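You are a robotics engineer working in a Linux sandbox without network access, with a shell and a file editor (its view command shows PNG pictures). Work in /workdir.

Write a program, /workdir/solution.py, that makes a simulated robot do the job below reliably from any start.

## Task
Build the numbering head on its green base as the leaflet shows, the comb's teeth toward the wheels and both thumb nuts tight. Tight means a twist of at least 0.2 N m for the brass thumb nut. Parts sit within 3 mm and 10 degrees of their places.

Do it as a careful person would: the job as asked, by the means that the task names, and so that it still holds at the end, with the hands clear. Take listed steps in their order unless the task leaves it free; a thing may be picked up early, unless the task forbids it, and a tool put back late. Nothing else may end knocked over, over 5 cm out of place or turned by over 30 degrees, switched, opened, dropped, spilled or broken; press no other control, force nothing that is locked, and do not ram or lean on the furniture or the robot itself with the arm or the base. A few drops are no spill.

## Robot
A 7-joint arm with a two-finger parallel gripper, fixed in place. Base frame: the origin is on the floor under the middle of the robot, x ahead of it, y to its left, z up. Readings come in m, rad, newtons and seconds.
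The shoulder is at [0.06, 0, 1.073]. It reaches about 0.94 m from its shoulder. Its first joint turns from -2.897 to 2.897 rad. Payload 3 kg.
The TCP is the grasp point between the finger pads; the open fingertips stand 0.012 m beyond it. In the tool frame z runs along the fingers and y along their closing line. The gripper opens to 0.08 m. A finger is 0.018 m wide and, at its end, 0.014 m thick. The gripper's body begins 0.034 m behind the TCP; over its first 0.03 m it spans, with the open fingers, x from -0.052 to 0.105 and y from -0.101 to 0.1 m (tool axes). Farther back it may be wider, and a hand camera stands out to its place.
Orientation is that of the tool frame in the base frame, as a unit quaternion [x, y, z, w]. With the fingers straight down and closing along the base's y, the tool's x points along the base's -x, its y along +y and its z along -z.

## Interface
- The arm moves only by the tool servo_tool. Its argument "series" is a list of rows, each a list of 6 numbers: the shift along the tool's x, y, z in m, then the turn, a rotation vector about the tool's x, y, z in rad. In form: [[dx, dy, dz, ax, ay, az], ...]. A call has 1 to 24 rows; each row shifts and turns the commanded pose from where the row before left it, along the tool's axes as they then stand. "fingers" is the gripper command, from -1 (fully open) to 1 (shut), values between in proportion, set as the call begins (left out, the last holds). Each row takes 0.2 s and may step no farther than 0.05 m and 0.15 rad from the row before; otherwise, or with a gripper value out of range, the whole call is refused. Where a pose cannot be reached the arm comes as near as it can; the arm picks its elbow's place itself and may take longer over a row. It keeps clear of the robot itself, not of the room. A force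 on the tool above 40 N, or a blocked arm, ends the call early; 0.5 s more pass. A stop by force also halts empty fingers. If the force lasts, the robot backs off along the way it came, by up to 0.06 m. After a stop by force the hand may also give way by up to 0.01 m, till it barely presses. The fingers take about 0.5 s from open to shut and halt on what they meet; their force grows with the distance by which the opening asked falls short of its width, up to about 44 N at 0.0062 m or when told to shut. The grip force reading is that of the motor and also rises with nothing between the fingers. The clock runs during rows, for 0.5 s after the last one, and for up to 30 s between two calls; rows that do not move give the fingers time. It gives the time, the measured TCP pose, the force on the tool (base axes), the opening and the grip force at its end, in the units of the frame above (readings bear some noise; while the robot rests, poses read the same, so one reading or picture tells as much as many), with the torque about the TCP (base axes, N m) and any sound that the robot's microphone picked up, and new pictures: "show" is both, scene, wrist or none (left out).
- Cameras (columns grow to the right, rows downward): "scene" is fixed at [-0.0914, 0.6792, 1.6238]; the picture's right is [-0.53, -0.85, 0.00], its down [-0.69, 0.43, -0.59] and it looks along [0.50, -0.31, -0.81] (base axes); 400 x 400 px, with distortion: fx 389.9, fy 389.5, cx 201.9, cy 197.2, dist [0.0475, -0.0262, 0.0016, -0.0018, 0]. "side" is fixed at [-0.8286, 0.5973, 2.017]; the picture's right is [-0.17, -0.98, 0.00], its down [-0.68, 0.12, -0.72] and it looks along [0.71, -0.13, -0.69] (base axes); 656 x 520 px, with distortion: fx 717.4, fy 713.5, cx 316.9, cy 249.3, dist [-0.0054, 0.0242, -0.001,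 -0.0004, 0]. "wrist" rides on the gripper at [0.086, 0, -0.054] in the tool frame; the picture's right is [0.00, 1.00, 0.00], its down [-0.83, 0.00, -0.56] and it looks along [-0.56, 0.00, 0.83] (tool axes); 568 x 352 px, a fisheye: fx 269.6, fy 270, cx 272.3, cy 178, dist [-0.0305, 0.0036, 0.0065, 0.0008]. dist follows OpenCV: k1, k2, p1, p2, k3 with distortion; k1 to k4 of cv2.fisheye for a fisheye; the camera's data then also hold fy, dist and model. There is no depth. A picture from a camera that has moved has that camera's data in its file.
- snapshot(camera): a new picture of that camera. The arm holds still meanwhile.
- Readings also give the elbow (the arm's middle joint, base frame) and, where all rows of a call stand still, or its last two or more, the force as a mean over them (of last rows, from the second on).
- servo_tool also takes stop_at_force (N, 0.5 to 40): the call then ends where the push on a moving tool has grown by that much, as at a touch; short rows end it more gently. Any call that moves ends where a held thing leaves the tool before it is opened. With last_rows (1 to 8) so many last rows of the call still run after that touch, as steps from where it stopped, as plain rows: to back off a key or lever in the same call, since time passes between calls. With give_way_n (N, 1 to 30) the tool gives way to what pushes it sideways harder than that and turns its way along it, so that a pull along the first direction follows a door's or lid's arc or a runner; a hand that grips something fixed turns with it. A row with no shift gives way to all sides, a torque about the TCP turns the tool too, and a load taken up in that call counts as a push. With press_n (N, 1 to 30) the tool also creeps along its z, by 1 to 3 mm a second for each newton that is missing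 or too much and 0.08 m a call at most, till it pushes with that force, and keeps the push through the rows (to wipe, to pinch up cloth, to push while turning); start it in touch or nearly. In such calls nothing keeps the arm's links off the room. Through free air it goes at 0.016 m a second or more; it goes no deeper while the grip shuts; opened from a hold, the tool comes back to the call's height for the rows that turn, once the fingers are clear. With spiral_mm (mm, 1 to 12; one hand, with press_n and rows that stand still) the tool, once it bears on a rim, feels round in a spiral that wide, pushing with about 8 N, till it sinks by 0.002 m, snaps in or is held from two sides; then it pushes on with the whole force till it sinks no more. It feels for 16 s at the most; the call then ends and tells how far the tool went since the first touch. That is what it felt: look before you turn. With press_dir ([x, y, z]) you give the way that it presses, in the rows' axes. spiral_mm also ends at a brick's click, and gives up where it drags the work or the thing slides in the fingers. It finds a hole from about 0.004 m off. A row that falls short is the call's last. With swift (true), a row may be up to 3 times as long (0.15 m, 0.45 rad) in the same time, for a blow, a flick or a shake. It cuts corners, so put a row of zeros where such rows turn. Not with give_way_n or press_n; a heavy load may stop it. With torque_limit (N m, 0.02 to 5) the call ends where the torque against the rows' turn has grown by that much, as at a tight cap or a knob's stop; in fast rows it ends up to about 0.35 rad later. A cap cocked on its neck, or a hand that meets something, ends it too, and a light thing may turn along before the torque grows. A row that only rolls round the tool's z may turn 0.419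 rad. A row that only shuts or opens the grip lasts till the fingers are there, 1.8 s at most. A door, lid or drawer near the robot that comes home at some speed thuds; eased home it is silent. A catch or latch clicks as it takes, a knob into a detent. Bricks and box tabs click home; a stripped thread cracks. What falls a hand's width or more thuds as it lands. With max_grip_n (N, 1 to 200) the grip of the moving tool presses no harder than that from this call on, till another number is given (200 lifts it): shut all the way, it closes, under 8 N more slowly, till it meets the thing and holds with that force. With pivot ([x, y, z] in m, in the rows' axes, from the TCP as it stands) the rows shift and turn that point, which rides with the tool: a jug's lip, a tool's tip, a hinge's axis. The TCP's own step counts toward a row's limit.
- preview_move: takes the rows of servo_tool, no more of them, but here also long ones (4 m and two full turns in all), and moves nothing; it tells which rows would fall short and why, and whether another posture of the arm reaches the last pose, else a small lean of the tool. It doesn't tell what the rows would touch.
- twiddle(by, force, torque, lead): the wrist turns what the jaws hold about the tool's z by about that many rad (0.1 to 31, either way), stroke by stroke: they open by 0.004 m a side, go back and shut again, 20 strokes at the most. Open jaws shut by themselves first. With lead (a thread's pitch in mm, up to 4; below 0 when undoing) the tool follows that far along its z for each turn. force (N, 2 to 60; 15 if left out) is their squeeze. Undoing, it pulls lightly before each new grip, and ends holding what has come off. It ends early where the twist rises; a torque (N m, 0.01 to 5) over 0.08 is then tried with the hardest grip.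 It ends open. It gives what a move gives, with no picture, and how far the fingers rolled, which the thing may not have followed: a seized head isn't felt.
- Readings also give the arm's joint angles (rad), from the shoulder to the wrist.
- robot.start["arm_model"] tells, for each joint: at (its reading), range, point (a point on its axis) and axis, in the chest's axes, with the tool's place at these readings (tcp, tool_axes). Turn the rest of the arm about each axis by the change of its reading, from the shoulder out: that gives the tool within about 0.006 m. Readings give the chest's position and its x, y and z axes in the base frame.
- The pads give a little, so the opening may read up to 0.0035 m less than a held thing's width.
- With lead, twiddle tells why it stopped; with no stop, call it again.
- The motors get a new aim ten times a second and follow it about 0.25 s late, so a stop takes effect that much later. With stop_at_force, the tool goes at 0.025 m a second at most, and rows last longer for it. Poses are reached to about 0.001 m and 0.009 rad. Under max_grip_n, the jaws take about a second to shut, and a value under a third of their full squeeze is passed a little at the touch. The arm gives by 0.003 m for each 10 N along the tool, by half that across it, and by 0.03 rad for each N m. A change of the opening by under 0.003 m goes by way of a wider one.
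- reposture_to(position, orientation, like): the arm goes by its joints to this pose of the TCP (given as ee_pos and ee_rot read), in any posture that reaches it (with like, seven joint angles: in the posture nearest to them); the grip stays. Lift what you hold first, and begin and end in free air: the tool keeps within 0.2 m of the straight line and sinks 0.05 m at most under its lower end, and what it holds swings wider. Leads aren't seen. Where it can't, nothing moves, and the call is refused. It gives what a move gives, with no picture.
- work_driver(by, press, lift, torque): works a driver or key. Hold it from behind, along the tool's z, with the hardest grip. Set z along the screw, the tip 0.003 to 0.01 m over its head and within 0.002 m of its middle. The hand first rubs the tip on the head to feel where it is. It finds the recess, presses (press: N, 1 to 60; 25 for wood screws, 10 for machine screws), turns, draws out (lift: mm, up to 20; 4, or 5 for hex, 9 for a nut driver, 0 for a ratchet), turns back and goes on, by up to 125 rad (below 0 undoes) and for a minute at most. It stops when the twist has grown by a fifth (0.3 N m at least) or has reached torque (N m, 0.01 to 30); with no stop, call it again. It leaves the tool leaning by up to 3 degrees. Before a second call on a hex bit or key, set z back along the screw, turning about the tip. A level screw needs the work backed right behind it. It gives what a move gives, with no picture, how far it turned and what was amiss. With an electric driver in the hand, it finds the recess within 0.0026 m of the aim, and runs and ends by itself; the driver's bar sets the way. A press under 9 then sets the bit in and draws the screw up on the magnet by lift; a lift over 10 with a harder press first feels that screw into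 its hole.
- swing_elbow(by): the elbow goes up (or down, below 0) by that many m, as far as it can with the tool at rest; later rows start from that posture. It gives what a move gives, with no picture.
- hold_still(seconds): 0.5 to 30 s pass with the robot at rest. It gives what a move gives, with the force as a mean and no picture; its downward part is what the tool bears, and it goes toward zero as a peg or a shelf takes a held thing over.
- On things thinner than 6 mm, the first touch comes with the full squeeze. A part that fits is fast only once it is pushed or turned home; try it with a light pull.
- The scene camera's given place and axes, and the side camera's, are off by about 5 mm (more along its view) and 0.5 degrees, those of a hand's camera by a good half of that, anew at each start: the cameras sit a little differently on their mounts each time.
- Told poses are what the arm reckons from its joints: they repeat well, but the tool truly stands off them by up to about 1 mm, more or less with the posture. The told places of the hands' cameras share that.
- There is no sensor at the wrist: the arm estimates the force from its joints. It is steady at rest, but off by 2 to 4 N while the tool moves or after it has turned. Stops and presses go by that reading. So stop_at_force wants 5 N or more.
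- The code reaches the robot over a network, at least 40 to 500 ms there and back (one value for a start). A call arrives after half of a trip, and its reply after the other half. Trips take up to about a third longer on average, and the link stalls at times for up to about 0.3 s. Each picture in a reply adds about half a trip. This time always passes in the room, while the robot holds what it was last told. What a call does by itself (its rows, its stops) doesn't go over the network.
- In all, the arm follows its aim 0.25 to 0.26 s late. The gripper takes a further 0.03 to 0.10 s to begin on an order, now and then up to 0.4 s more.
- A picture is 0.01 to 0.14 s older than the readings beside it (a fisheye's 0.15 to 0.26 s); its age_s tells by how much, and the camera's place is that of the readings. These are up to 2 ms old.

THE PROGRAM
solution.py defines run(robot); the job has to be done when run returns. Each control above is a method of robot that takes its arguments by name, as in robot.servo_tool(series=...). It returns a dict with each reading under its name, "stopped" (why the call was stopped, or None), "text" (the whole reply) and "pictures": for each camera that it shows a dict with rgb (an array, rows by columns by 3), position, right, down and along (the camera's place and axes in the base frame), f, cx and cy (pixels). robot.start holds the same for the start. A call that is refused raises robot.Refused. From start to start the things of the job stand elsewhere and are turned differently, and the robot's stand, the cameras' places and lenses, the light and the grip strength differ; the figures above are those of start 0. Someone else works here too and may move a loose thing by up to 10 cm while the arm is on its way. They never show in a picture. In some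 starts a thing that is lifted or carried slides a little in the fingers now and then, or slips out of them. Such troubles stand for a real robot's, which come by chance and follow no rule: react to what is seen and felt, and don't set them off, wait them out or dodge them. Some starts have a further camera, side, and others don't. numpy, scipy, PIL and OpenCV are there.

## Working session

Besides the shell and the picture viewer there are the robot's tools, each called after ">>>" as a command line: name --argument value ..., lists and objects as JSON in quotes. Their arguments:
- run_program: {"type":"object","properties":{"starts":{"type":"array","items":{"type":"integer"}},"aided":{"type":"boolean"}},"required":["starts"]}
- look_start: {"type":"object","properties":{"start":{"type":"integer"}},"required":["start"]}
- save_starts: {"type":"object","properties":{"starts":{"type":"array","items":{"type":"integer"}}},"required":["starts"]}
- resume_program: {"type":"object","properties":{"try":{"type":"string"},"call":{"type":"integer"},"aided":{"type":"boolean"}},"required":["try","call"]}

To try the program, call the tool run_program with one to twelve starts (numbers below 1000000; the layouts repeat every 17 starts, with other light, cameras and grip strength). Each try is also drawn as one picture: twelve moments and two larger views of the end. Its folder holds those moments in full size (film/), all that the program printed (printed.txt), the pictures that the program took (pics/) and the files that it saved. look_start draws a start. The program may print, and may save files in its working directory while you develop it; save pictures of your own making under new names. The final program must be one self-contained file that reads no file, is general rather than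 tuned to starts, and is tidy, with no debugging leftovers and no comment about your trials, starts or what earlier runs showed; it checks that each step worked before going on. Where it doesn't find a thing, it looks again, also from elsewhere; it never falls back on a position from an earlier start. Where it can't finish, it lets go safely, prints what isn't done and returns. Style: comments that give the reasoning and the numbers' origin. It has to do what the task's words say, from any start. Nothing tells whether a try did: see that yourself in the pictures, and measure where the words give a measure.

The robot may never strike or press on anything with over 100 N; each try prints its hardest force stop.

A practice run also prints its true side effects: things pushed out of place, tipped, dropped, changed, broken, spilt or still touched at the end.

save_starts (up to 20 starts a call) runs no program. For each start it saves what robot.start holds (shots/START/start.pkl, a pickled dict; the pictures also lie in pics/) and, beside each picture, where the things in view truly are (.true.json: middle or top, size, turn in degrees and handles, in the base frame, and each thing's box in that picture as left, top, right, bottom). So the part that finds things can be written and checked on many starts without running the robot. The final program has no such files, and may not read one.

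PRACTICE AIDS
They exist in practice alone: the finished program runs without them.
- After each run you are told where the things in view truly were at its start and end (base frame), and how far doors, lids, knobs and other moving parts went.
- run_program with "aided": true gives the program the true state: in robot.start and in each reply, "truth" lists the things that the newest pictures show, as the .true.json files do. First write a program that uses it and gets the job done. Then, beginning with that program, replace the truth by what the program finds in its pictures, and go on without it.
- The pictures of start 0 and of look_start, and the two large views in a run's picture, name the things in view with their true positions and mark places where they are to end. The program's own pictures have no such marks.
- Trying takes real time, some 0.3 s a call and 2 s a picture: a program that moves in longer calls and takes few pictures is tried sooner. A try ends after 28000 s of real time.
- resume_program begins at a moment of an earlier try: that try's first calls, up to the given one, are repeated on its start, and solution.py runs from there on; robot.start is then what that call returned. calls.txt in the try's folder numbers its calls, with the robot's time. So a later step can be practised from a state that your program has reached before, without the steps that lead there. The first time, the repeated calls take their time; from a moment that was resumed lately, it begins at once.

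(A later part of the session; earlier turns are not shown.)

```bash
cd /workdir && wc -l src/* && ls runs | tail -5 && wc -l runs/021_start136/dev.txt && sed -n 1,140p runs/021_start136/dev.txt | cut -c1-220
```

```text
  112 src/p1_basics.py
  113 src/p2_view.py
  127 src/p3_shape.py
  111 src/p4_arm.py
  123 src/p5_parts.py
  152 src/p6_finding.py
   76 src/p6b_strays.py
  271 src/p7_bench.py
  101 src/p8_eyes.py
  559 src/p9_job.py
 1745 total
018_start146
018_start151
019_start136
020_start136
021_start136
294 runs/021_start136/dev.txt
  base sup 0.72 [0.13 0.28 0.26] 0.0
  spots [0.73 0.19 0.11 0.11 0.1  0.09]
  inspect black ratchet [-36.  20.  -3.] sup 0.48 True tilt 18 err [-0.9  0.1 -0.5] tilt 19 call 12
 hover sleeve sup 0.76 [-0.1   0.32  0.38] err [-0.8  0.5  0.2] tilt 0
 pick sleeve yaw -0.85 pitch 0.00 roll 0.00 spare 334 open 0.04 pinch [0. 0. 4.] call 15
 hand sup 0.91 [ 0.61  0.12 -0.52] [-0.03  0.25 -0.  ] err [-0.5 -0.2  0.2] tilt 0 op 0.0196
 set down sleeve tilt 0 low 1.9 pitch -0.00 None
   NEW brass sleeve [368. 576. 775.] yaw 68.0 tilt 0 call 26
  inspect sleeve [176.77 -78.72   6.95] sup 0.84 True tilt 0 err [-0.8 -0.3  0.4] tilt 0 call 30
 drag black ratchet yaw -0.22 pitch -0.75 [-35.56  21.54   0.64] [ 6.6  24.63  0.  ] call 30
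   short stopped in row 9: the force on the tool changed by as much as was asked; the commanded pose now lies on the row's line, as far along as the tool got [-4.26 -0.66 -4.55  1.6  -1.01 -4.86] [-0.4, -1.5, 0.3] [-0.33
  touch [ 0.64 -0.15  3.23] [-0.4, -1.5, 0.3]
   short None [ 5.18  0.27  4.47 -4.19  0.82  4.66] [1.4, -0.1, -1.2] [-0.354, 0.935, 0.862, 2.609, -0.049, -0.531, -1.129]
  dragged [ 0.23 -0.8  -3.57] [1.4, -0.1, -1.2] None
   NEW black ratchet [440. 350. 769.] yaw -45.0 tilt 13 call 37
  inspect black ratchet [-30.94  38.78   0.64] sup 0.46 True tilt 15 err [-0.5  0.2 -0.6] tilt 13 call 41
 drag black ratchet yaw -0.75 pitch -0.50 [-33.55  28.97  -0.41] [ 6.6  24.63  0.  ] call 41
   short stopped in row 10: the force on the tool changed by as much as was asked; the commanded pose now lies on the row's line, as far along as the tool got [-2.65 -0.18 -3.1  -1.49 -1.12 -4.76] [-1.1, -0.5, 1.7] [0.86
  touch [0.72 0.47 0.99] [-1.1, -0.5, 1.7]
  dragged [ 0.1   0.12 -3.41] [0.5, 1.0, 0.5] None
   NEW black ratchet [427. 343. 766.] yaw -44.0 tilt 0 call 48
  inspect black ratchet [-28.92  46.21  -0.41] sup 0.54 True tilt 3 err [-0.3  0.  -0.2] tilt 0 call 52
 drag black ratchet yaw -0.75 pitch -0.50 [-29.64  43.04  -2.98] [ 6.6  24.63  0.  ] call 52
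   short stopped in row 9: the force on the tool changed by as much as was asked; the commanded pose now lies on the row's line, as far along as the tool got [-1.53  0.15 -2.91  1.17 -1.15  5.68] [0.3, 0.7, 0.8] [0.927, 
  touch [-0.14  0.07  0.29] [0.3, 0.7, 0.8]
   short None [ 3.14 -0.32  5.35 -1.79 -0.74  0.46] [0.2, -0.2, 0.6] [0.97, 0.555, -0.26, 2.628, -0.264, -0.548, 0.265]
  dragged [-0.06 -0.28 -5.91] [0.2, -0.2, 0.6] None
   NEW black ratchet [414. 336. 753.] yaw -42.0 tilt 65 call 59
  inspect black ratchet [-25.02  60.28  -2.98] sup 0.48 True tilt 66 err [-0.9  0.1  0. ] tilt 65 call 63
 drag black ratchet yaw -0.76 pitch -0.25 [-24.94  57.59 -15.78] [ 0.01 25.5   0.  ] call 63
   short stopped in row 3: the force on the tool changed by as much as was asked; the commanded pose now lies on the row's line, as far along as the tool got [ -5.57  -0.46 -19.54  -1.03   0.09  -2.81] [-0.4, 1.0, -0.4] 
  touch [ 0.73  0.07 17.31] [-0.4, 1.0, -0.4]
  dragged [ 0.16  0.   16.11] [0.2, 1.2, -0.7] None
   NEW black ratchet [399. 320. 742.] yaw -44.0 tilt 180 call 70
  inspect black ratchet [-24.94  75.44 -15.78] sup 0.59 True tilt 177 err [-0.6  0.3 -0.2] tilt 180 call 74
 drag black ratchet yaw -0.76 pitch 0.00 [-25.67  79.22 -26.97] [ 0.01 25.5   0.  ] call 74
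   short stopped in row 9: the force on the tool changed by as much as was asked; the commanded pose now lies on the row's line, as far along as the tool got [-0.42  0.5  -2.95  1.08  2.61  3.97] [0.3, -1.0, 1.5] [0.473,
  touch [-0.06  0.64 -0.05] [0.3, -1.0, 1.5]
  dragged [ 0.17  0.48 -0.05] [0.0, 1.0, 2.9] None
   NEW black ratchet [387. 308. 742.] yaw -45.0 tilt 180 call 81
  inspect black ratchet [-25.66  97.07 -26.97] sup 0.59 True tilt 179 err [-1.1 -0.1 -0.4] tilt 180 call 85
TROUBLE black ratchet no grip on it is within reach and clear of other things call 85 None
 hover black ratchet sup 0.60 [ 0.97 -0.15  0.22] err [-0.2 -0.3 -0.2] tilt 180
 pick black ratchet yaw -1.63 pitch -0.53 roll -0.00 spare 363 open 0.05 pinch [ 6.88 -0.   10.1 ] call 90
 hand sup 0.36 [-6.3   0.04  3.09] [-0.13  0.56 -0.2 ] err [-0.3 -0.3  1.7] tilt 93 op 0.0256
 hand sup 0.39 [ 0.12  0.04 -0.15] [-0.11  0.09 -0.15] err [0.  0.4 1.6] tilt 94 op 0.0256
   short stopped in row 2: the force on the tool changed by as much as was asked; the commanded pose now lies on the row's line, as far along as the tool got [ 3.33  0.07 -2.5   4.26  3.47 -1.65] [0.0, -0.8, 0.5] [2.416,
 set down black ratchet tilt 93 low 3.2 pitch 0.98 stopped in row 2: the force on the tool changed by as much as was asked; the commanded pose now lies on the row's line, as far along as the tool got
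   NEW black ratchet [295. 312. 753.] yaw 88.0 tilt 90 call 105
  inspect black ratchet [ 35.5  162.77 -11.27] sup 0.47 True tilt 90 err [ 0.4 -0.6  0.5] tilt 90 call 109
 hover black ratchet sup 0.61 [-0.14  0.36  0.33] err [ 0.3 -0.2  0.9] tilt 90
 pick black ratchet yaw -1.75 pitch -0.00 roll -0.17 spare 358 open 0.0496 pinch [-0. -0.  6.] call 112
 hand sup 0.60 [-0.06  0.13 -0.58] [-1.    0.11 -0.  ] err [ 0.  -0.6  0.9] tilt 90 op 0.0292
   short stopped in row 2: the force on the tool changed by as much as was asked; the commanded pose now lies on the row's line, as far along as the tool got [ 0.13 -0.54 -1.73 -2.97 -0.69 -2.  ] [-0.3, -0.5, 1.0] [2.457
 set down black ratchet tilt 90 low 0.7 pitch -0.00 stopped in row 2: the force on the tool changed by as much as was asked; the commanded pose now lies on the row's line, as far along as the tool got
   NEW black ratchet [375. 236. 753.] yaw 120.0 tilt 90 call 123
  inspect black ratchet [-71.12 155.83 -13.76] sup 0.49 True tilt 90 err [0.4 0.1 0.6] tilt 90 call 127
 hover black ratchet sup 0.61 [-0.14  0.06 -0.02] err [0.2 0.2 0.6] tilt 90
 pick black ratchet yaw -0.91 pitch 0.00 roll -0.16 spare 375 open 0.05 pinch [ 0. -0.  6.] call 130
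 hand sup 0.61 [ 0.47  0.08 -0.3 ] [-0.76  0.1   0.  ] err [ 0.1 -0.3 -0.1] tilt 90 op 0.0292
   short stopped in row 2: the force on the tool changed by as much as was asked; the commanded pose now lies on the row's line, as far along as the tool got [ 0.32 -0.44 -1.43  2.04  2.93  0.1 ] [0.3, 0.2, 0.5] [2.562, 
 set down black ratchet tilt 90 low 0.4 pitch -0.00 stopped in row 2: the force on the tool changed by as much as was asked; the commanded pose now lies on the row's line, as far along as the tool got
   NEW black ratchet [304. 296. 753.] yaw 135.0 tilt 90 call 141
  inspect black ratchet [ 20.82 162.96 -14.07] sup 0.49 True tilt 90 err [ 0.9 -0.6  0.5] tilt 90 call 145
 hover black ratchet sup 0.65 [-0.27  0.17  0.26] err [ 0.6 -0.4  0.8] tilt 90
 pick black ratchet yaw -0.88 pitch 0.00 roll -0.17 spare 385 open 0.05 pinch [0. 0. 6.] call 148
 hand sup 0.60 [ 0.01  0.12 -0.31] [-0.99 -0.05 -0.  ] err [ 0.1 -0.3  0.9] tilt 90 op 0.0292
   short stopped in row 2: the force on the tool changed by as much as was asked; the commanded pose now lies on the row's line, as far along as the tool got [-0.13  0.71 -1.76  0.64  0.05  0.75] [-0.7, 1.5, 0.7] [2.286,
 set down black ratchet tilt 90 low 0.7 pitch 0.00 stopped in row 2: the force on the tool changed by as much as was asked; the commanded pose now lies on the row's line, as far along as the tool got
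  inspect black ratchet [-70.   155.25 -13.75] sup 0.48 True tilt 90 err [-0.  -0.3  0.4] tilt 90 call 163
 hover black ratchet sup 0.60 [-0.18 -0.02  0.13] err [-0.2 -0.3  0.6] tilt 90
 pick black ratchet yaw -0.91 pitch 0.00 roll -0.16 spare 375 open 0.05 pinch [ 0. -0.  6.] call 166
 hand sup 0.64 [-0.17  0.11 -0.33] [-0.35  0.01  0.  ] err [-0.4 -0.   0.5] tilt 90 op 0.0292
   short stopped in row 2: the force on the tool changed by as much as was asked; the commanded pose now lies on the row's line, as far along as the tool got [ 0.35 -0.74 -1.61  3.6  -2.24 -1.45] [0.4, -0.2, -0.2] [2.419
 set down black ratchet tilt 90 low 0.6 pitch -0.00 stopped in row 2: the force on the tool changed by as much as was asked; the commanded pose now lies on the row's line, as far along as the tool got
  inspect black ratchet [ 20.5  162.97 -13.89] sup 0.50 True tilt 90 err [ 0.4 -0.7  0.5] tilt 90 call 181
 hover black ratchet sup 0.60 [-0.23 -0.05  0.36] err [ 0.2 -0.7  0.9] tilt 90
 pick black ratchet yaw -0.88 pitch 0.00 roll -0.16 spare 386 open 0.05 pinch [0. 0. 6.] call 184
 hand sup 0.62 [ 0.19  0.13 -0.62] [-0.24  0.11  0.  ] err [-0.  -0.2  0.7] tilt 90 op 0.0292
   short stopped in row 2: the force on the tool changed by as much as was asked; the commanded pose now lies on the row's line, as far along as the tool got [-0.27 -0.09 -1.4  -1.77 -0.1   0.59] [-0.8, -0.5, -0.9] [2.16
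 set down black ratchet tilt 90 low 0.4 pitch -0.00 stopped in row 2: the force on the tool changed by as much as was asked; the commanded pose now lies on the row's line, as far along as the tool got
  inspect black ratchet [-70.82 155.34 -14.1 ] sup 0.50 True tilt 90 err [ 0.7 -0.7  0.9] tilt 90 call 199
TROUBLE black ratchet no grip on it is within reach and clear of other things call 199 None
 hover black ratchet sup 0.63 [-0.23 -0.03 -0.11] err [ 0.5 -0.7  0.8] tilt 90
 pick black ratchet yaw -0.90 pitch 0.00 roll -0.17 spare 375 open 0.05 pinch [-0. -0.  6.] call 204
 hand sup 0.61 [ 0.09  0.1  -0.33] [-0.89  0.05  0.  ] err [-0.  -0.1  0.4] tilt 90 op 0.0292
   short stopped in row 2: the force on the tool changed by as much as was asked; the commanded pose now lies on the row's line, as far along as the tool got [-0.56 -0.58 -1.5  -2.07  0.63  4.27] [0.4, 0.3, 0.9] [2.374, 
 set down black ratchet tilt 90 low 0.5 pitch -0.00 stopped in row 2: the force on the tool changed by as much as was asked; the commanded pose now lies on the row's line, as far along as the tool got
  inspect black ratchet [ 20.7  162.07 -13.99] sup 0.51 True tilt 90 err [0.5 0.1 0.6] tilt 90 call 219
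 hover black ratchet sup 0.61 [-0.18 -0.11  0.35] err [0.3 0.  0.9] tilt 90
 pick black ratchet yaw -0.89 pitch 0.00 roll -0.17 spare 384 open 0.05 pinch [0. 0. 6.] call 222
 hand sup 0.61 [0.14 0.11 0.08] [-0.1  -0.21 -0.  ] err [ 0.3 -0.9  0.4] tilt 90 op 0.0292
   short stopped in row 2: the force on the tool changed by as much as was asked; the commanded pose now lies on the row's line, as far along as the tool got [-0.13  0.01 -1.45 -0.38 -0.49 -1.99] [-0.1, -0.9, 0.7] [2.169
 set down black ratchet tilt 90 low 0.4 pitch 0.00 stopped in row 2: the force on the tool changed by as much as was asked; the commanded pose now lies on the row's line, as far along as the tool got
  inspect black ratchet [-70.7  155.44 -14.05] sup 0.51 True tilt 90 err [ 0.4 -0.6  0.5] tilt 90 call 237
 hover black ratchet sup 0.63 [-0.32  0.12  0.14] err [ 0.1 -0.4  0.6] tilt 90
 pick black ratchet yaw -0.91 pitch 0.00 roll -0.17 spare 375 open 0.05 pinch [-0.  0.  6.] call 240
 hand sup 0.63 [ 0.07  0.12 -0.33] [-0.41  0.04  0.  ] err [ 0.1 -0.5  0.6] tilt 90 op 0.0292
   short stopped in row 2: the force on the tool changed by as much as was asked; the commanded pose now lies on the row's line, as far along as the tool got [ 0.23 -0.23 -1.56 -1.66  3.13 -3.81] [0.9, 0.2, 0.8] [2.384, 
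 set down black ratchet tilt 90 low 0.6 pitch 0.00 stopped in row 2: the force on the tool changed by as much as was asked; the commanded pose now lies on the row's line, as far along as the tool got
  inspect black ratchet [ 21.04 162.87 -13.94] sup 0.52 True tilt 90 err [-0.1 -0.2  0.7] tilt 90 call 255
 hover black ratchet sup 0.60 [-0.31  0.07  0.22] err [-0.4 -0.2  0.9] tilt 90
 pick black ratchet yaw -0.88 pitch 0.00 roll -0.16 spare 385 open 0.05 pinch [-0. -0.  6.] call 258
 hand sup 0.60 [ 0.09  0.12 -0.34] [-0.32 -0.06  0.  ] err [-0.1 -0.8  0.6] tilt 90 op 0.0292
   short stopped in row 2: the force on the tool changed by as much as was asked; the commanded pose now lies on the row's line, as far along as the tool got [ 0.27  0.09 -1.63 -4.55 -2.08 -2.03] [-0.2, 0.3, -1.1] [2.168
 set down black ratchet tilt 90 low 0.6 pitch -0.00 stopped in row 2: the force on the tool changed by as much as was asked; the commanded pose now lies on the row's line, as far along as the tool got
  inspect black ratchet [-70.5  155.8  -13.87] sup 0.50 True tilt 90 err [ 0.3 -0.5  0.9] tilt 90 call 273
 hover black ratchet sup 0.61 [-0.37  0.28  0.16] err [-0.1 -0.2  1. ] tilt 90
 pick black ratchet yaw -0.90 pitch 0.00 roll -0.16 spare 375 open 0.05 pinch [ 0. -0.  6.] call 276
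 hand sup 0.61 [0.02 0.1  0.2 ] [-0.29 -0.16 -0.  ] err [ 0.1 -0.5  0.5] tilt 90 op 0.0292
   short stopped in row 2: the force on the tool changed by as much as was asked; the commanded pose now lies on the row's line, as far along as the tool got [ 0.26 -0.31 -1.62 -0.6  -2.1  -0.62] [-0.9, -0.7, 0.9] [2.381
 set down black ratchet tilt 90 low 0.6 pitch -0.00 stopped in row 2: the force on the tool changed by as much as was asked; the commanded pose now lies on the row's line, as far along as the tool got
  inspect black ratchet [ 20.95 162.87 -13.88] sup 0.50 True tilt 90 err [ 0.3 -0.2  0.7] tilt 90 call 291
 hover black ratchet sup 0.64 [-0.32  0.06 -0.14] err [-0.  -0.1  0.6] tilt 90
 pick black ratchet yaw -0.88 pitch 0.00 roll -0.17 spare 385 open 0.05 pinch [ 0. -0.  6.] call 294
 hand sup 0.62 [ 0.11  0.1  -0.22] [-0.3  -0.04  0.  ] err [ 0.1 -0.7  0.1] tilt 90 op 0.0292
   short stopped in row 2: the force on the tool changed by as much as was asked; the commanded pose now lies on the row's line, as far along as the tool got [-0.32  0.48 -1.67  3.52 -2.01  0.19] [0.5, -0.3, 1.4] [2.173,
 set down black ratchet tilt 90 low 0.7 pitch -0.00 stopped in row 2: the force on the tool changed by as much as was asked; the commanded pose now lies on the row's line, as far along as the tool got
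  inspect black ratchet [-70.31 155.14 -13.84] sup 0.48 True tilt 90 err [ 0.6 -0.2  0.6] tilt 90 call 309
TROUBLE black ratchet no grip on it is within reach and clear of other things call 309 None
 hover black ratchet sup 0.62 [-0.08  0.12  0.03] err [ 0.5 -0.1  0.7] tilt 90
 pick black ratchet yaw -0.91 pitch 0.00 roll -0.17 spare 374 open 0.05 pinch [ 0. -0.  6.] call 314
 hand sup 0.63 [ 0.34  0.12 -0.31] [-1.31  0.08  0.  ] err [-0.3 -0.5 -0.2] tilt 90 op 0.0292
   short stopped in row 2: the force on the tool changed by as much as was asked; the commanded pose now lies on the row's line, as far along as the tool got [-0.44 -0.35 -1.31 -2.36 -1.11  1.14] [-0.9, -0.1, -0.2] [2.37
 set down black ratchet tilt 90 low 0.3 pitch -0.00 stopped in row 2: the force on the tool changed by as much as was asked; the commanded pose now lies on the row's line, as far along as the tool got
  inspect black ratchet [ 20.94 162.18 -14.18] sup 0.52 True tilt 90 err [ 0.2 -0.7  0.4] tilt 90 call 329
 hover black ratchet sup 0.60 [-0.19  0.    0.47] err [ 0.  -0.7  0.9] tilt 90
 pick black ratchet yaw -0.89 pitch 0.00 roll -0.16 spare 384 open 0.05 pinch [0. 0. 6.] call 332
 hand sup 0.61 [ 0.08  0.11 -0.24] [-0.1  -0.09 -0.  ] err [ 0.2 -0.2 -0.1] tilt 90 op 0.0292
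   short stopped in row 2: the force on the tool changed by as much as was asked; the commanded pose now lies on the row's line, as far along as the tool got [-0.43 -0.09 -1.57  0.26 -5.17  2.18] [-0.5, 0.7, 1.0] [2.182,
 set down black ratchet tilt 90 low 0.6 pitch 0.00 stopped in row 2: the force on the tool changed by as much as was asked; the commanded pose now lies on the row's line, as far along as the tool got
  inspect black ratchet [-70.88 155.15 -13.94] sup 0.49 True tilt 90 err [-0.  -0.4  0.6] tilt 90 call 347
 hover black ratchet sup 0.59 [-0.22  0.17  0.12] err [-0.2 -0.3  0.7] tilt 90
 pick black ratchet yaw -0.91 pitch 0.00 roll -0.17 spare 374 open 0.05 pinch [0. 0. 6.] call 350
 hand sup 0.61 [ 0.17  0.11 -0.26] [-0.75 -0.01 -0.  ] err [ 0.2 -0.7  0.3] tilt 90 op 0.0292
   short stopped in row 2: the force on the tool changed by as much as was asked; the commanded pose now lies on the row's line, as far along as the tool got [-0.32 -0.69 -1.64 -1.97  2.34  3.7 ] [-0.3, -1.8, -0.8] [2.37
 set down black ratchet tilt 90 low 0.6 pitch 0.00 stopped in row 2: the force on the tool changed by as much as was asked; the commanded pose now lies on the row's line, as far along as the tool got
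  inspect black ratchet [ 20.59 162.31 -13.86] sup 0.53 True tilt 90 err [ 0.4 -0.   0.8] tilt 90 call 365
 hover black ratchet sup 0.64 [-0.22 -0.08 -0.11] err [ 0.2 -0.1  0.7] tilt 90
 pick black ratchet yaw -0.88 pitch 0.00 roll -0.17 spare 384 open 0.05 pinch [-0. -0.  6.] call 368
```

```bash
cd /workdir && cat src/p1_basics.py src/p2_view.py src/p3_shape.py
```

```text
import contextlib
import copy
import itertools

import cv2
import numpy as np
from scipy.ndimage import maximum_filter1d
from scipy.spatial import ConvexHull
from scipy.spatial.transform import Rotation

MM = 0.001
UP = np.array([0.0, 0.0, 1.0])
STILL = [0.0] * 6
FAINT = 4.0  # grey levels per pixel: a slope of this size counts as half an edge
ARM_ERROR = 0.5 * MM    # the spread of the tool's true place about the told one, from posture to posture
RELEASE = 12 * MM   # how much wider than a part the fingers open to let it go
HAND_SPAN = 0.2     # how far from its fingers a leaning hand needs room
# Where to aim, one after the other, when a part misses its post: the tips' chamfers catch 1.5 mm.
NUDGES = 1.4 * MM * np.array([(0, 0, 0), (1, 0, 0), (-1, 0, 0), (0, 1, 0), (0, -1, 0), (1, 1, 0), (-1, -1, 0), (1, -1, 0), (-1, 1, 0)])


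class Trouble(Exception):
    """Something did not work, and is worth another attempt."""


class Lost(Exception):
    """The job can't go on."""


def first(pair):
    return pair[0]


def unit(v):
    v = np.asarray(v, float)
    return v / np.maximum(np.linalg.norm(v, axis=-1, keepdims=True), 1e-12)


def turn(vector):
    return Rotation.from_rotvec(vector).as_matrix()


def turn_z(angle):
    c, s = np.cos(angle), np.sin(angle)
    return np.array([[c, -s, 0], [s, c, 0], [0, 0, 1.0]])


def rotvec(R):
    return Rotation.from_matrix(R).as_rotvec()


def wrap(angle):
    return (angle + np.pi) % (2 * np.pi) - np.pi


def bearing(v):
    return float(np.arctan2(v[1], v[0]))


def heading(angle):
    return np.array([np.cos(angle), np.sin(angle), 0.0])


def flat_distance(a, b):
    return float(np.hypot(a[0] - b[0], a[1] - b[1]))


def at_height(p, z):
    return np.array([p[0], p[1], z])


def swing(a, b):
    """The rotation vector of the shortest turn from direction a to direction b."""
    axis = np.cross(a, b)
    return unit(axis) * np.arctan2(np.linalg.norm(axis), np.dot(a, b))


def tool_axes(yaw, pitch=0.0):
    """Fingers down with the camera looking toward yaw; a positive pitch raises the camera."""
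    return turn_z(yaw) @ np.diag([-1.0, 1.0, -1.0]) @ turn([0, pitch, 0])


class Frame:
    """A rigid placement: origin p, and axes as the columns of R."""

    def __init__(self, p=(0, 0, 0), R=np.eye(3)):
        self.p, self.R = np.array(p, float), np.array(R, float)

    def __matmul__(self, other):
        return Frame(self.p + self.R @ other.p, self.R @ other.R)

    def inverse(self):
        return Frame(-self.R.T @ self.p, self.R.T)

    def out(self, points):
        return np.asarray(points, float) @ self.R.T + self.p

    def into(self, points):
        return (np.asarray(points, float) - self.p) @ self.R

    def moved(self, shift):
        return Frame(self.p + shift, self.R)

    def raised(self, height):
        return self.moved(height * UP)

    def spun(self, angle):
        return Frame(self.p, self.R @ turn_z(angle))

    def nudged(self, d):
        """Shifted by d[:3] and turned by d[3:], both in its own axes."""
        return self @ Frame(d[:3], turn(d[3:6]))


def hand_boxes(opening, tip=12):
    """The hand as boxes (low corner, high corner) in the tool frame: fingers, body, camera.

    The spans are the maker's; touching a table at a slant shows that the outer corners are set back."""
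    h = opening / 2 / MM
    fingers = [[(-9.5, h, -6), (9.5, h + 14, tip)], [(-11, h + 2, -34), (11, h + 26, -5)]]
    fingers += [[(lo[0], -hi[1], lo[2]), (hi[0], -lo[1], hi[2])] for lo, hi in fingers]
    body = [[(-43, -91, -200), (30, 91, -34)], [(-52, -101, -350), (30, 101, -42)]]
    camera = [[(30, -35, -200), (78, 35, -34)], [(30, -35, -350), (106, 35, -48)]]
    return MM * np.array(fingers + body + camera)


def distance_to_box(box, origin, rays):
    """How far each ray runs before it enters the box; infinite where it misses."""
    planes = np.array([(corner - origin) / (rays + 1e-9) for corner in box])
    near, far = planes.min(0).max(-1), planes.max(0).min(-1)
    return np.where((near < far) & (far > 0), near, np.inf)


class View:
    """A picture, its lens, and the camera's frame (axes: right, down, along)."""

    def __init__(self, picture):
        self.rgb = np.asarray(picture["rgb"], np.float32)
        axes = np.array([picture[k] for k in ("right", "down", "along")], float).T
        self.eye = Frame(picture["position"], Rotation.from_matrix(axes).as_matrix())
        self.focal = np.array([picture["f"], picture.get("fy", picture["f"])])
        self.centre = np.array([picture["cx"], picture["cy"]])
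        self.dist = np.r_[picture.get("dist", []), np.zeros(5)][:5]
        self.fisheye = picture.get("model") == "fisheye"
        # How far each pixel sees before something known is in the way.
        self.depth = np.zeros(self.rgb.shape[:2], np.float32)
        self.depth[2:-2, 2:-2] = 10
        # Blur mixes light, not pixel values, so edges are placed truly only with gamma undone.
        light = cv2.GaussianBlur((self.rgb / 255) ** 2.2, (0, 0), 0.6)
        self.slopes = [cv2.Scharr(light, -1, dx, 1 - dx) / 32 for dx in (1, 0)]
        self.faint = FAINT * 2.2 / 255 * (cv2.GaussianBlur(light.mean(2), (0, 0), 1.5) + 0.003) ** (1.2 / 2.2)

    def project(self, q):
        """The pixels of points given in the camera's frame."""
        k = self.dist
        if self.fisheye:
            r = np.maximum(np.hypot(q[..., 0], q[..., 1]), 1e-9)
            a = np.minimum(np.arctan2(r, q[..., 2]), 1.5)
            bent = a * np.polyval([k[3], k[2], k[1], k[0], 1], a * a)
            return q[..., :2] * (bent / r)[..., None] * self.focal + self.centre
        x, y = (np.clip(q[..., i] / np.maximum(q[..., 2], 1e-6), -1.2, 1.2) for i in (0, 1))
        r2 = x * x + y * y
        s = np.polyval([k[4], k[1], k[0], 1], r2)
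        xy = np.stack([x * s + 2 * k[2] * x * y + k[3] * (r2 + 2 * x * x),
                       y * s + 2 * k[3] * x * y + k[2] * (r2 + 2 * y * y)], -1)
        return xy * self.focal + self.centre

    def rays(self, pixels):
        """The directions, in its own frame, in which the fisheye sees these pixels."""
        xy = (np.asarray(pixels, float) - self.centre) / self.focal
        k, bent = self.dist, np.linalg.norm(xy, axis=-1, keepdims=True)
        a = bent
        for _ in range(6):
            a = bent / np.polyval([k[3], k[2], k[1], k[0], 1], a * a)
        return np.concatenate([unit(xy) * np.sin(a), np.cos(a)], -1)

    def ride(self, tool, mount, opening):
        """Puts the camera on the hand, and notes what the hand and the lens's dark rim hide."""
        self.tool, self.eye = tool, tool @ mount
        height, width = self.depth.shape
        rays = self.rays(np.dstack(np.meshgrid(np.arange(0.5, width, 2), np.arange(0.5, height, 2))))
        depth = np.where(rays[..., 2] > 0.49, 10.0, 0.0)
        for box in hand_boxes(opening)[:-2]:
            depth = np.minimum(depth, distance_to_box(box + [[-MM], [MM]], mount.p, rays @ mount.R.T))
        depth = cv2.resize(depth.astype(np.float32), (width, height), interpolation=cv2.INTER_NEAREST)
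        self.depth = np.minimum(self.depth, cv2.erode(depth, np.ones((3, 3))))
        return self

    def covered(self, parts):
        """The pixels that these parts take up, and 3 more all round."""
        mask = np.zeros(self.depth.shape, np.uint8)
        for part in parts:
            cv2.fillConvexPoly(mask, cv2.convexHull(np.int32(np.round(self.project(self.eye.into(part.points))))), 1)
        return cv2.dilate(mask, np.ones((7, 7)))

    def behind(self, parts):
        """The same view, without what these parts hide."""
        view = copy.copy(self)
        for part in parts:
            nearest = np.linalg.norm(part.points - self.eye.p, axis=1).min()
            view.depth = np.float32(np.where(self.covered([part]), np.minimum(view.depth, nearest), view.depth))
        return view

    @staticmethod
    def read(image, pixels, how=cv2.INTER_LINEAR):
        uv = np.asarray(pixels, np.float32)
        flat = np.resize(uv.reshape(-1, 2), (uv.size // 2048 + 1, 1024, 2))
        values = cv2.remap(image, flat, None, how).reshape(-1, *image.shape[2:])
        return values[:uv.size // 2].reshape(uv.shape[:-1] + image.shape[2:])

    def locate(self, q):
        """The pixels of points in the camera's frame, and whether the camera can see them."""
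        pixels = self.project(q)
        return pixels, np.linalg.norm(q, axis=-1) < self.read(self.depth, pixels, cv2.INTER_NEAREST)

    def colours(self, points):
        pixels, seen = self.locate(self.eye.into(points))
        return self.read(self.rgb, pixels), seen

    def edge(self, pixels, normals, how=cv2.INTER_LINEAR):
        """The slope across these normals, and how clearly (-1 to 1) an edge runs that way."""
        gx, gy = (self.read(s, pixels, how) for s in self.slopes)
        across = ((gx * normals[..., :1] + gy * normals[..., 1:]) ** 2).sum(-1)
        whole = (gx * gx + gy * gy).sum(-1)
        return np.sqrt(across), (2 * across - whole) / (whole + self.read(self.faint, pixels) ** 2 + 1e-12)


def polygon(radius, sides=32, x=0.0, y=0.0, start=0.0):
    angles = start + np.arange(sides) * 2 * np.pi / sides
    return np.c_[x + radius * np.cos(angles), y + radius * np.sin(angles)]


def rectangle(half_x, half_y, x=0.0):
    return np.array([(1, 1), (-1, 1), (-1, -1), (1, -1)]) * (half_x, half_y) + (x, 0)


class Shape:
    """Points along a thing's edges, each with its direction and the two faces that meet there.

    Measures are given in mm, from the middle of the top face."""

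    def __init__(self, behind=None):
        self.rows = np.zeros((0, 13))
        self.behind = behind    # a box that may hide some of the points

    @property
    def points(self):
        return self.rows[:, :3]

    def line(self, a, b, face, other, smooth=False):
        n = max(1, round(np.linalg.norm(b - a) / 2.5))
        points = a + np.outer((np.arange(n) + 0.5) / n, b - a)
        rest = np.tile(np.r_[unit(b - a), face, other, smooth], (n, 1))
        self.rows = np.r_[self.rows, np.c_[points * MM, rest]]

    def rim(self, corners, z=0.0, face=UP):
        for a, b in zip(corners, np.roll(corners, -1, 0)):
            self.line(at_height(a, z), at_height(b, z), face, face)
        return self

    def prism(self, corners, top, bottom, ends=True):
        """Sides with many corners count as round: only their outline shows."""
        corners = np.c_[corners, np.zeros(len(corners))]
        for before, a, b in zip(np.roll(corners, 1, 0), corners, np.roll(corners, -1, 0)):
            side = np.cross(unit(b - a), UP)
            self.line(a + UP * top, a + UP * bottom, np.cross(unit(a - before), UP), side, len(corners) > 4)
            if ends:
                self.line(a + UP * top, b + UP * top, UP, side)
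                self.line(a + UP * bottom, b + UP * bottom, -UP, side)
        return self

    def facing(self, eye):
        """The points and directions of the edges that are turned toward an eye at this place."""
        points, tangents, face, other = (self.rows[:, i:i + 3] for i in (0, 3, 6, 9))
        a, b = (((eye - points) * normal).sum(1) > 0 for normal in (face, other))
        shown = np.where(self.rows[:, 12] > 0, a ^ b, a | b)
        if self.behind is not None:
            shown &= distance_to_box(self.behind, eye, points - eye) > 1
        return points[shown], tangents[shown]


def draw(shape, view, frame):
    """For a shape placed in the camera's frame: its visible points, their pixels and normals."""
    points, tangents = shape.facing(frame.inverse().p)
    pixels, seen = view.locate(frame.out(points))
    way = unit(view.project(frame.out(points + 1e-4 * tangents)) - pixels)
    return points[seen], pixels[seen], way[seen, ::-1] * (1, -1)


def match(view, pixels, normals, reach):
    """How far along its normal each pixel is from the likeliest edge, and how clear that edge is."""
    steps = np.arange(-reach - 0.5, reach + 0.6, 0.5)
    slope, clear = view.edge(pixels[:, None] + normals[:, None] * steps[:, None], normals[:, None], cv2.INTER_CUBIC)
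    before, middle, after = slope[:, :-2], slope[:, 1:-1], slope[:, 2:]
    clear = np.where((middle >= before) & (middle > after), clear[:, 1:-1], 0)
    best = np.arange(len(pixels)), np.argmax(clear * np.exp(-0.5 * (steps[1:-1] / reach) ** 2), 1)
    bend = np.minimum(before - 2 * middle + after, -1e-9)[best]
    return steps[1:-1][best[1]] + np.clip(0.25 * (before - after)[best] / bend, -0.5, 0.5), np.maximum(clear[best], 0)


def slide(view, pixels, normals, reach):
    """The shift, within reach, that lays a whole outline best on the picture's edges."""
    steps = np.arange(-reach, reach + 1)
    shifts = np.dstack(np.meshgrid(steps, steps)).reshape(-1, 2)
    clear = view.edge(pixels + shifts[:, None], normals)[1].sum(1)
    return shifts[np.argmax(clear * (1 - 0.1 * (shifts ** 2).sum(1) / reach ** 2))]


def solve(shape, views, seen_as, sigma, reaches):
    """Fits the numbers x, of spread sigma, so that seen_as(x, i) lays the shape on the edges of view i."""
    sigma = np.asarray(sigma, float)
    x, free = np.zeros(len(sigma)), np.flatnonzero(sigma)
    for reach in reaches:
        slopes, misses, weights = [], [], []
        for i, view in enumerate(views):
            points, pixels, normals = draw(shape, view, seen_as(x, i))
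            shift = slide(view, pixels, normals, reach) if reach > 3 else np.zeros(2)
            miss, weight = match(view, pixels + shift, normals, min(reach, 3))
            moved = [view.project(seen_as(x + 0.01 * d, i).out(points)) for d in np.diag(sigma)[free]]
            slopes.append(((np.array(moved) - pixels) * normals).sum(2).T / 0.01)
            misses.append(miss + normals @ shift)
            weights.append(weight ** 2)
        J, miss, weight = map(np.concatenate, (slopes, misses, weights))
        step = np.zeros(len(free))
        for scale in np.geomspace(reach, 0.25 * min(reach, 4), 8):
            # Neighbouring points err alike, so each counts as good to 1 pixel only.
            w = weight / (1 + ((miss - J @ step) / scale) ** 2)
            step = np.linalg.solve(J.T @ (J * w[:, None]) + np.eye(len(free)), J.T @ (w * miss) - x[free] / sigma[free])
        x[free] += step * sigma[free]
    return x


def borne_out(shape, view, frame):
    """For each visible point of a placed shape: how well (0 to 1) an edge in the picture lies there."""
    miss, clear = match(view, *draw(shape, view, view.eye.inverse() @ frame)[1:], 1.5)
    return clear * np.exp(-0.5 * (miss / 0.7) ** 2)


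def support(shape, views, frames):
    """The share of a shape's visible edges that the pictures bear out, with one placement for each."""
    found = np.concatenate([borne_out(shape, view, frame) for view, frame in zip(views, frames)])
    return float(found.sum() / max(len(found), 30))


def fit(shape, views, frame, sigma, reaches=(4, 3, 2, 1.5, 1.5)):
    """Fits a shape's pose from a guess with this spread, and gives its support and the pose."""
    def placed(x, i):
        return frame.nudged(x).moved(x[6 + 3 * i:9 + 3 * i])

    slack = [ARM_ERROR * (len(views) > 1)] * 3 * len(views)
    x = solve(shape, views, lambda x, i: views[i].eye.inverse() @ placed(x, i), list(sigma) + slack, reaches)
    return support(shape, views, [placed(x, i) for i in range(len(views))]), frame.nudged(x)
```

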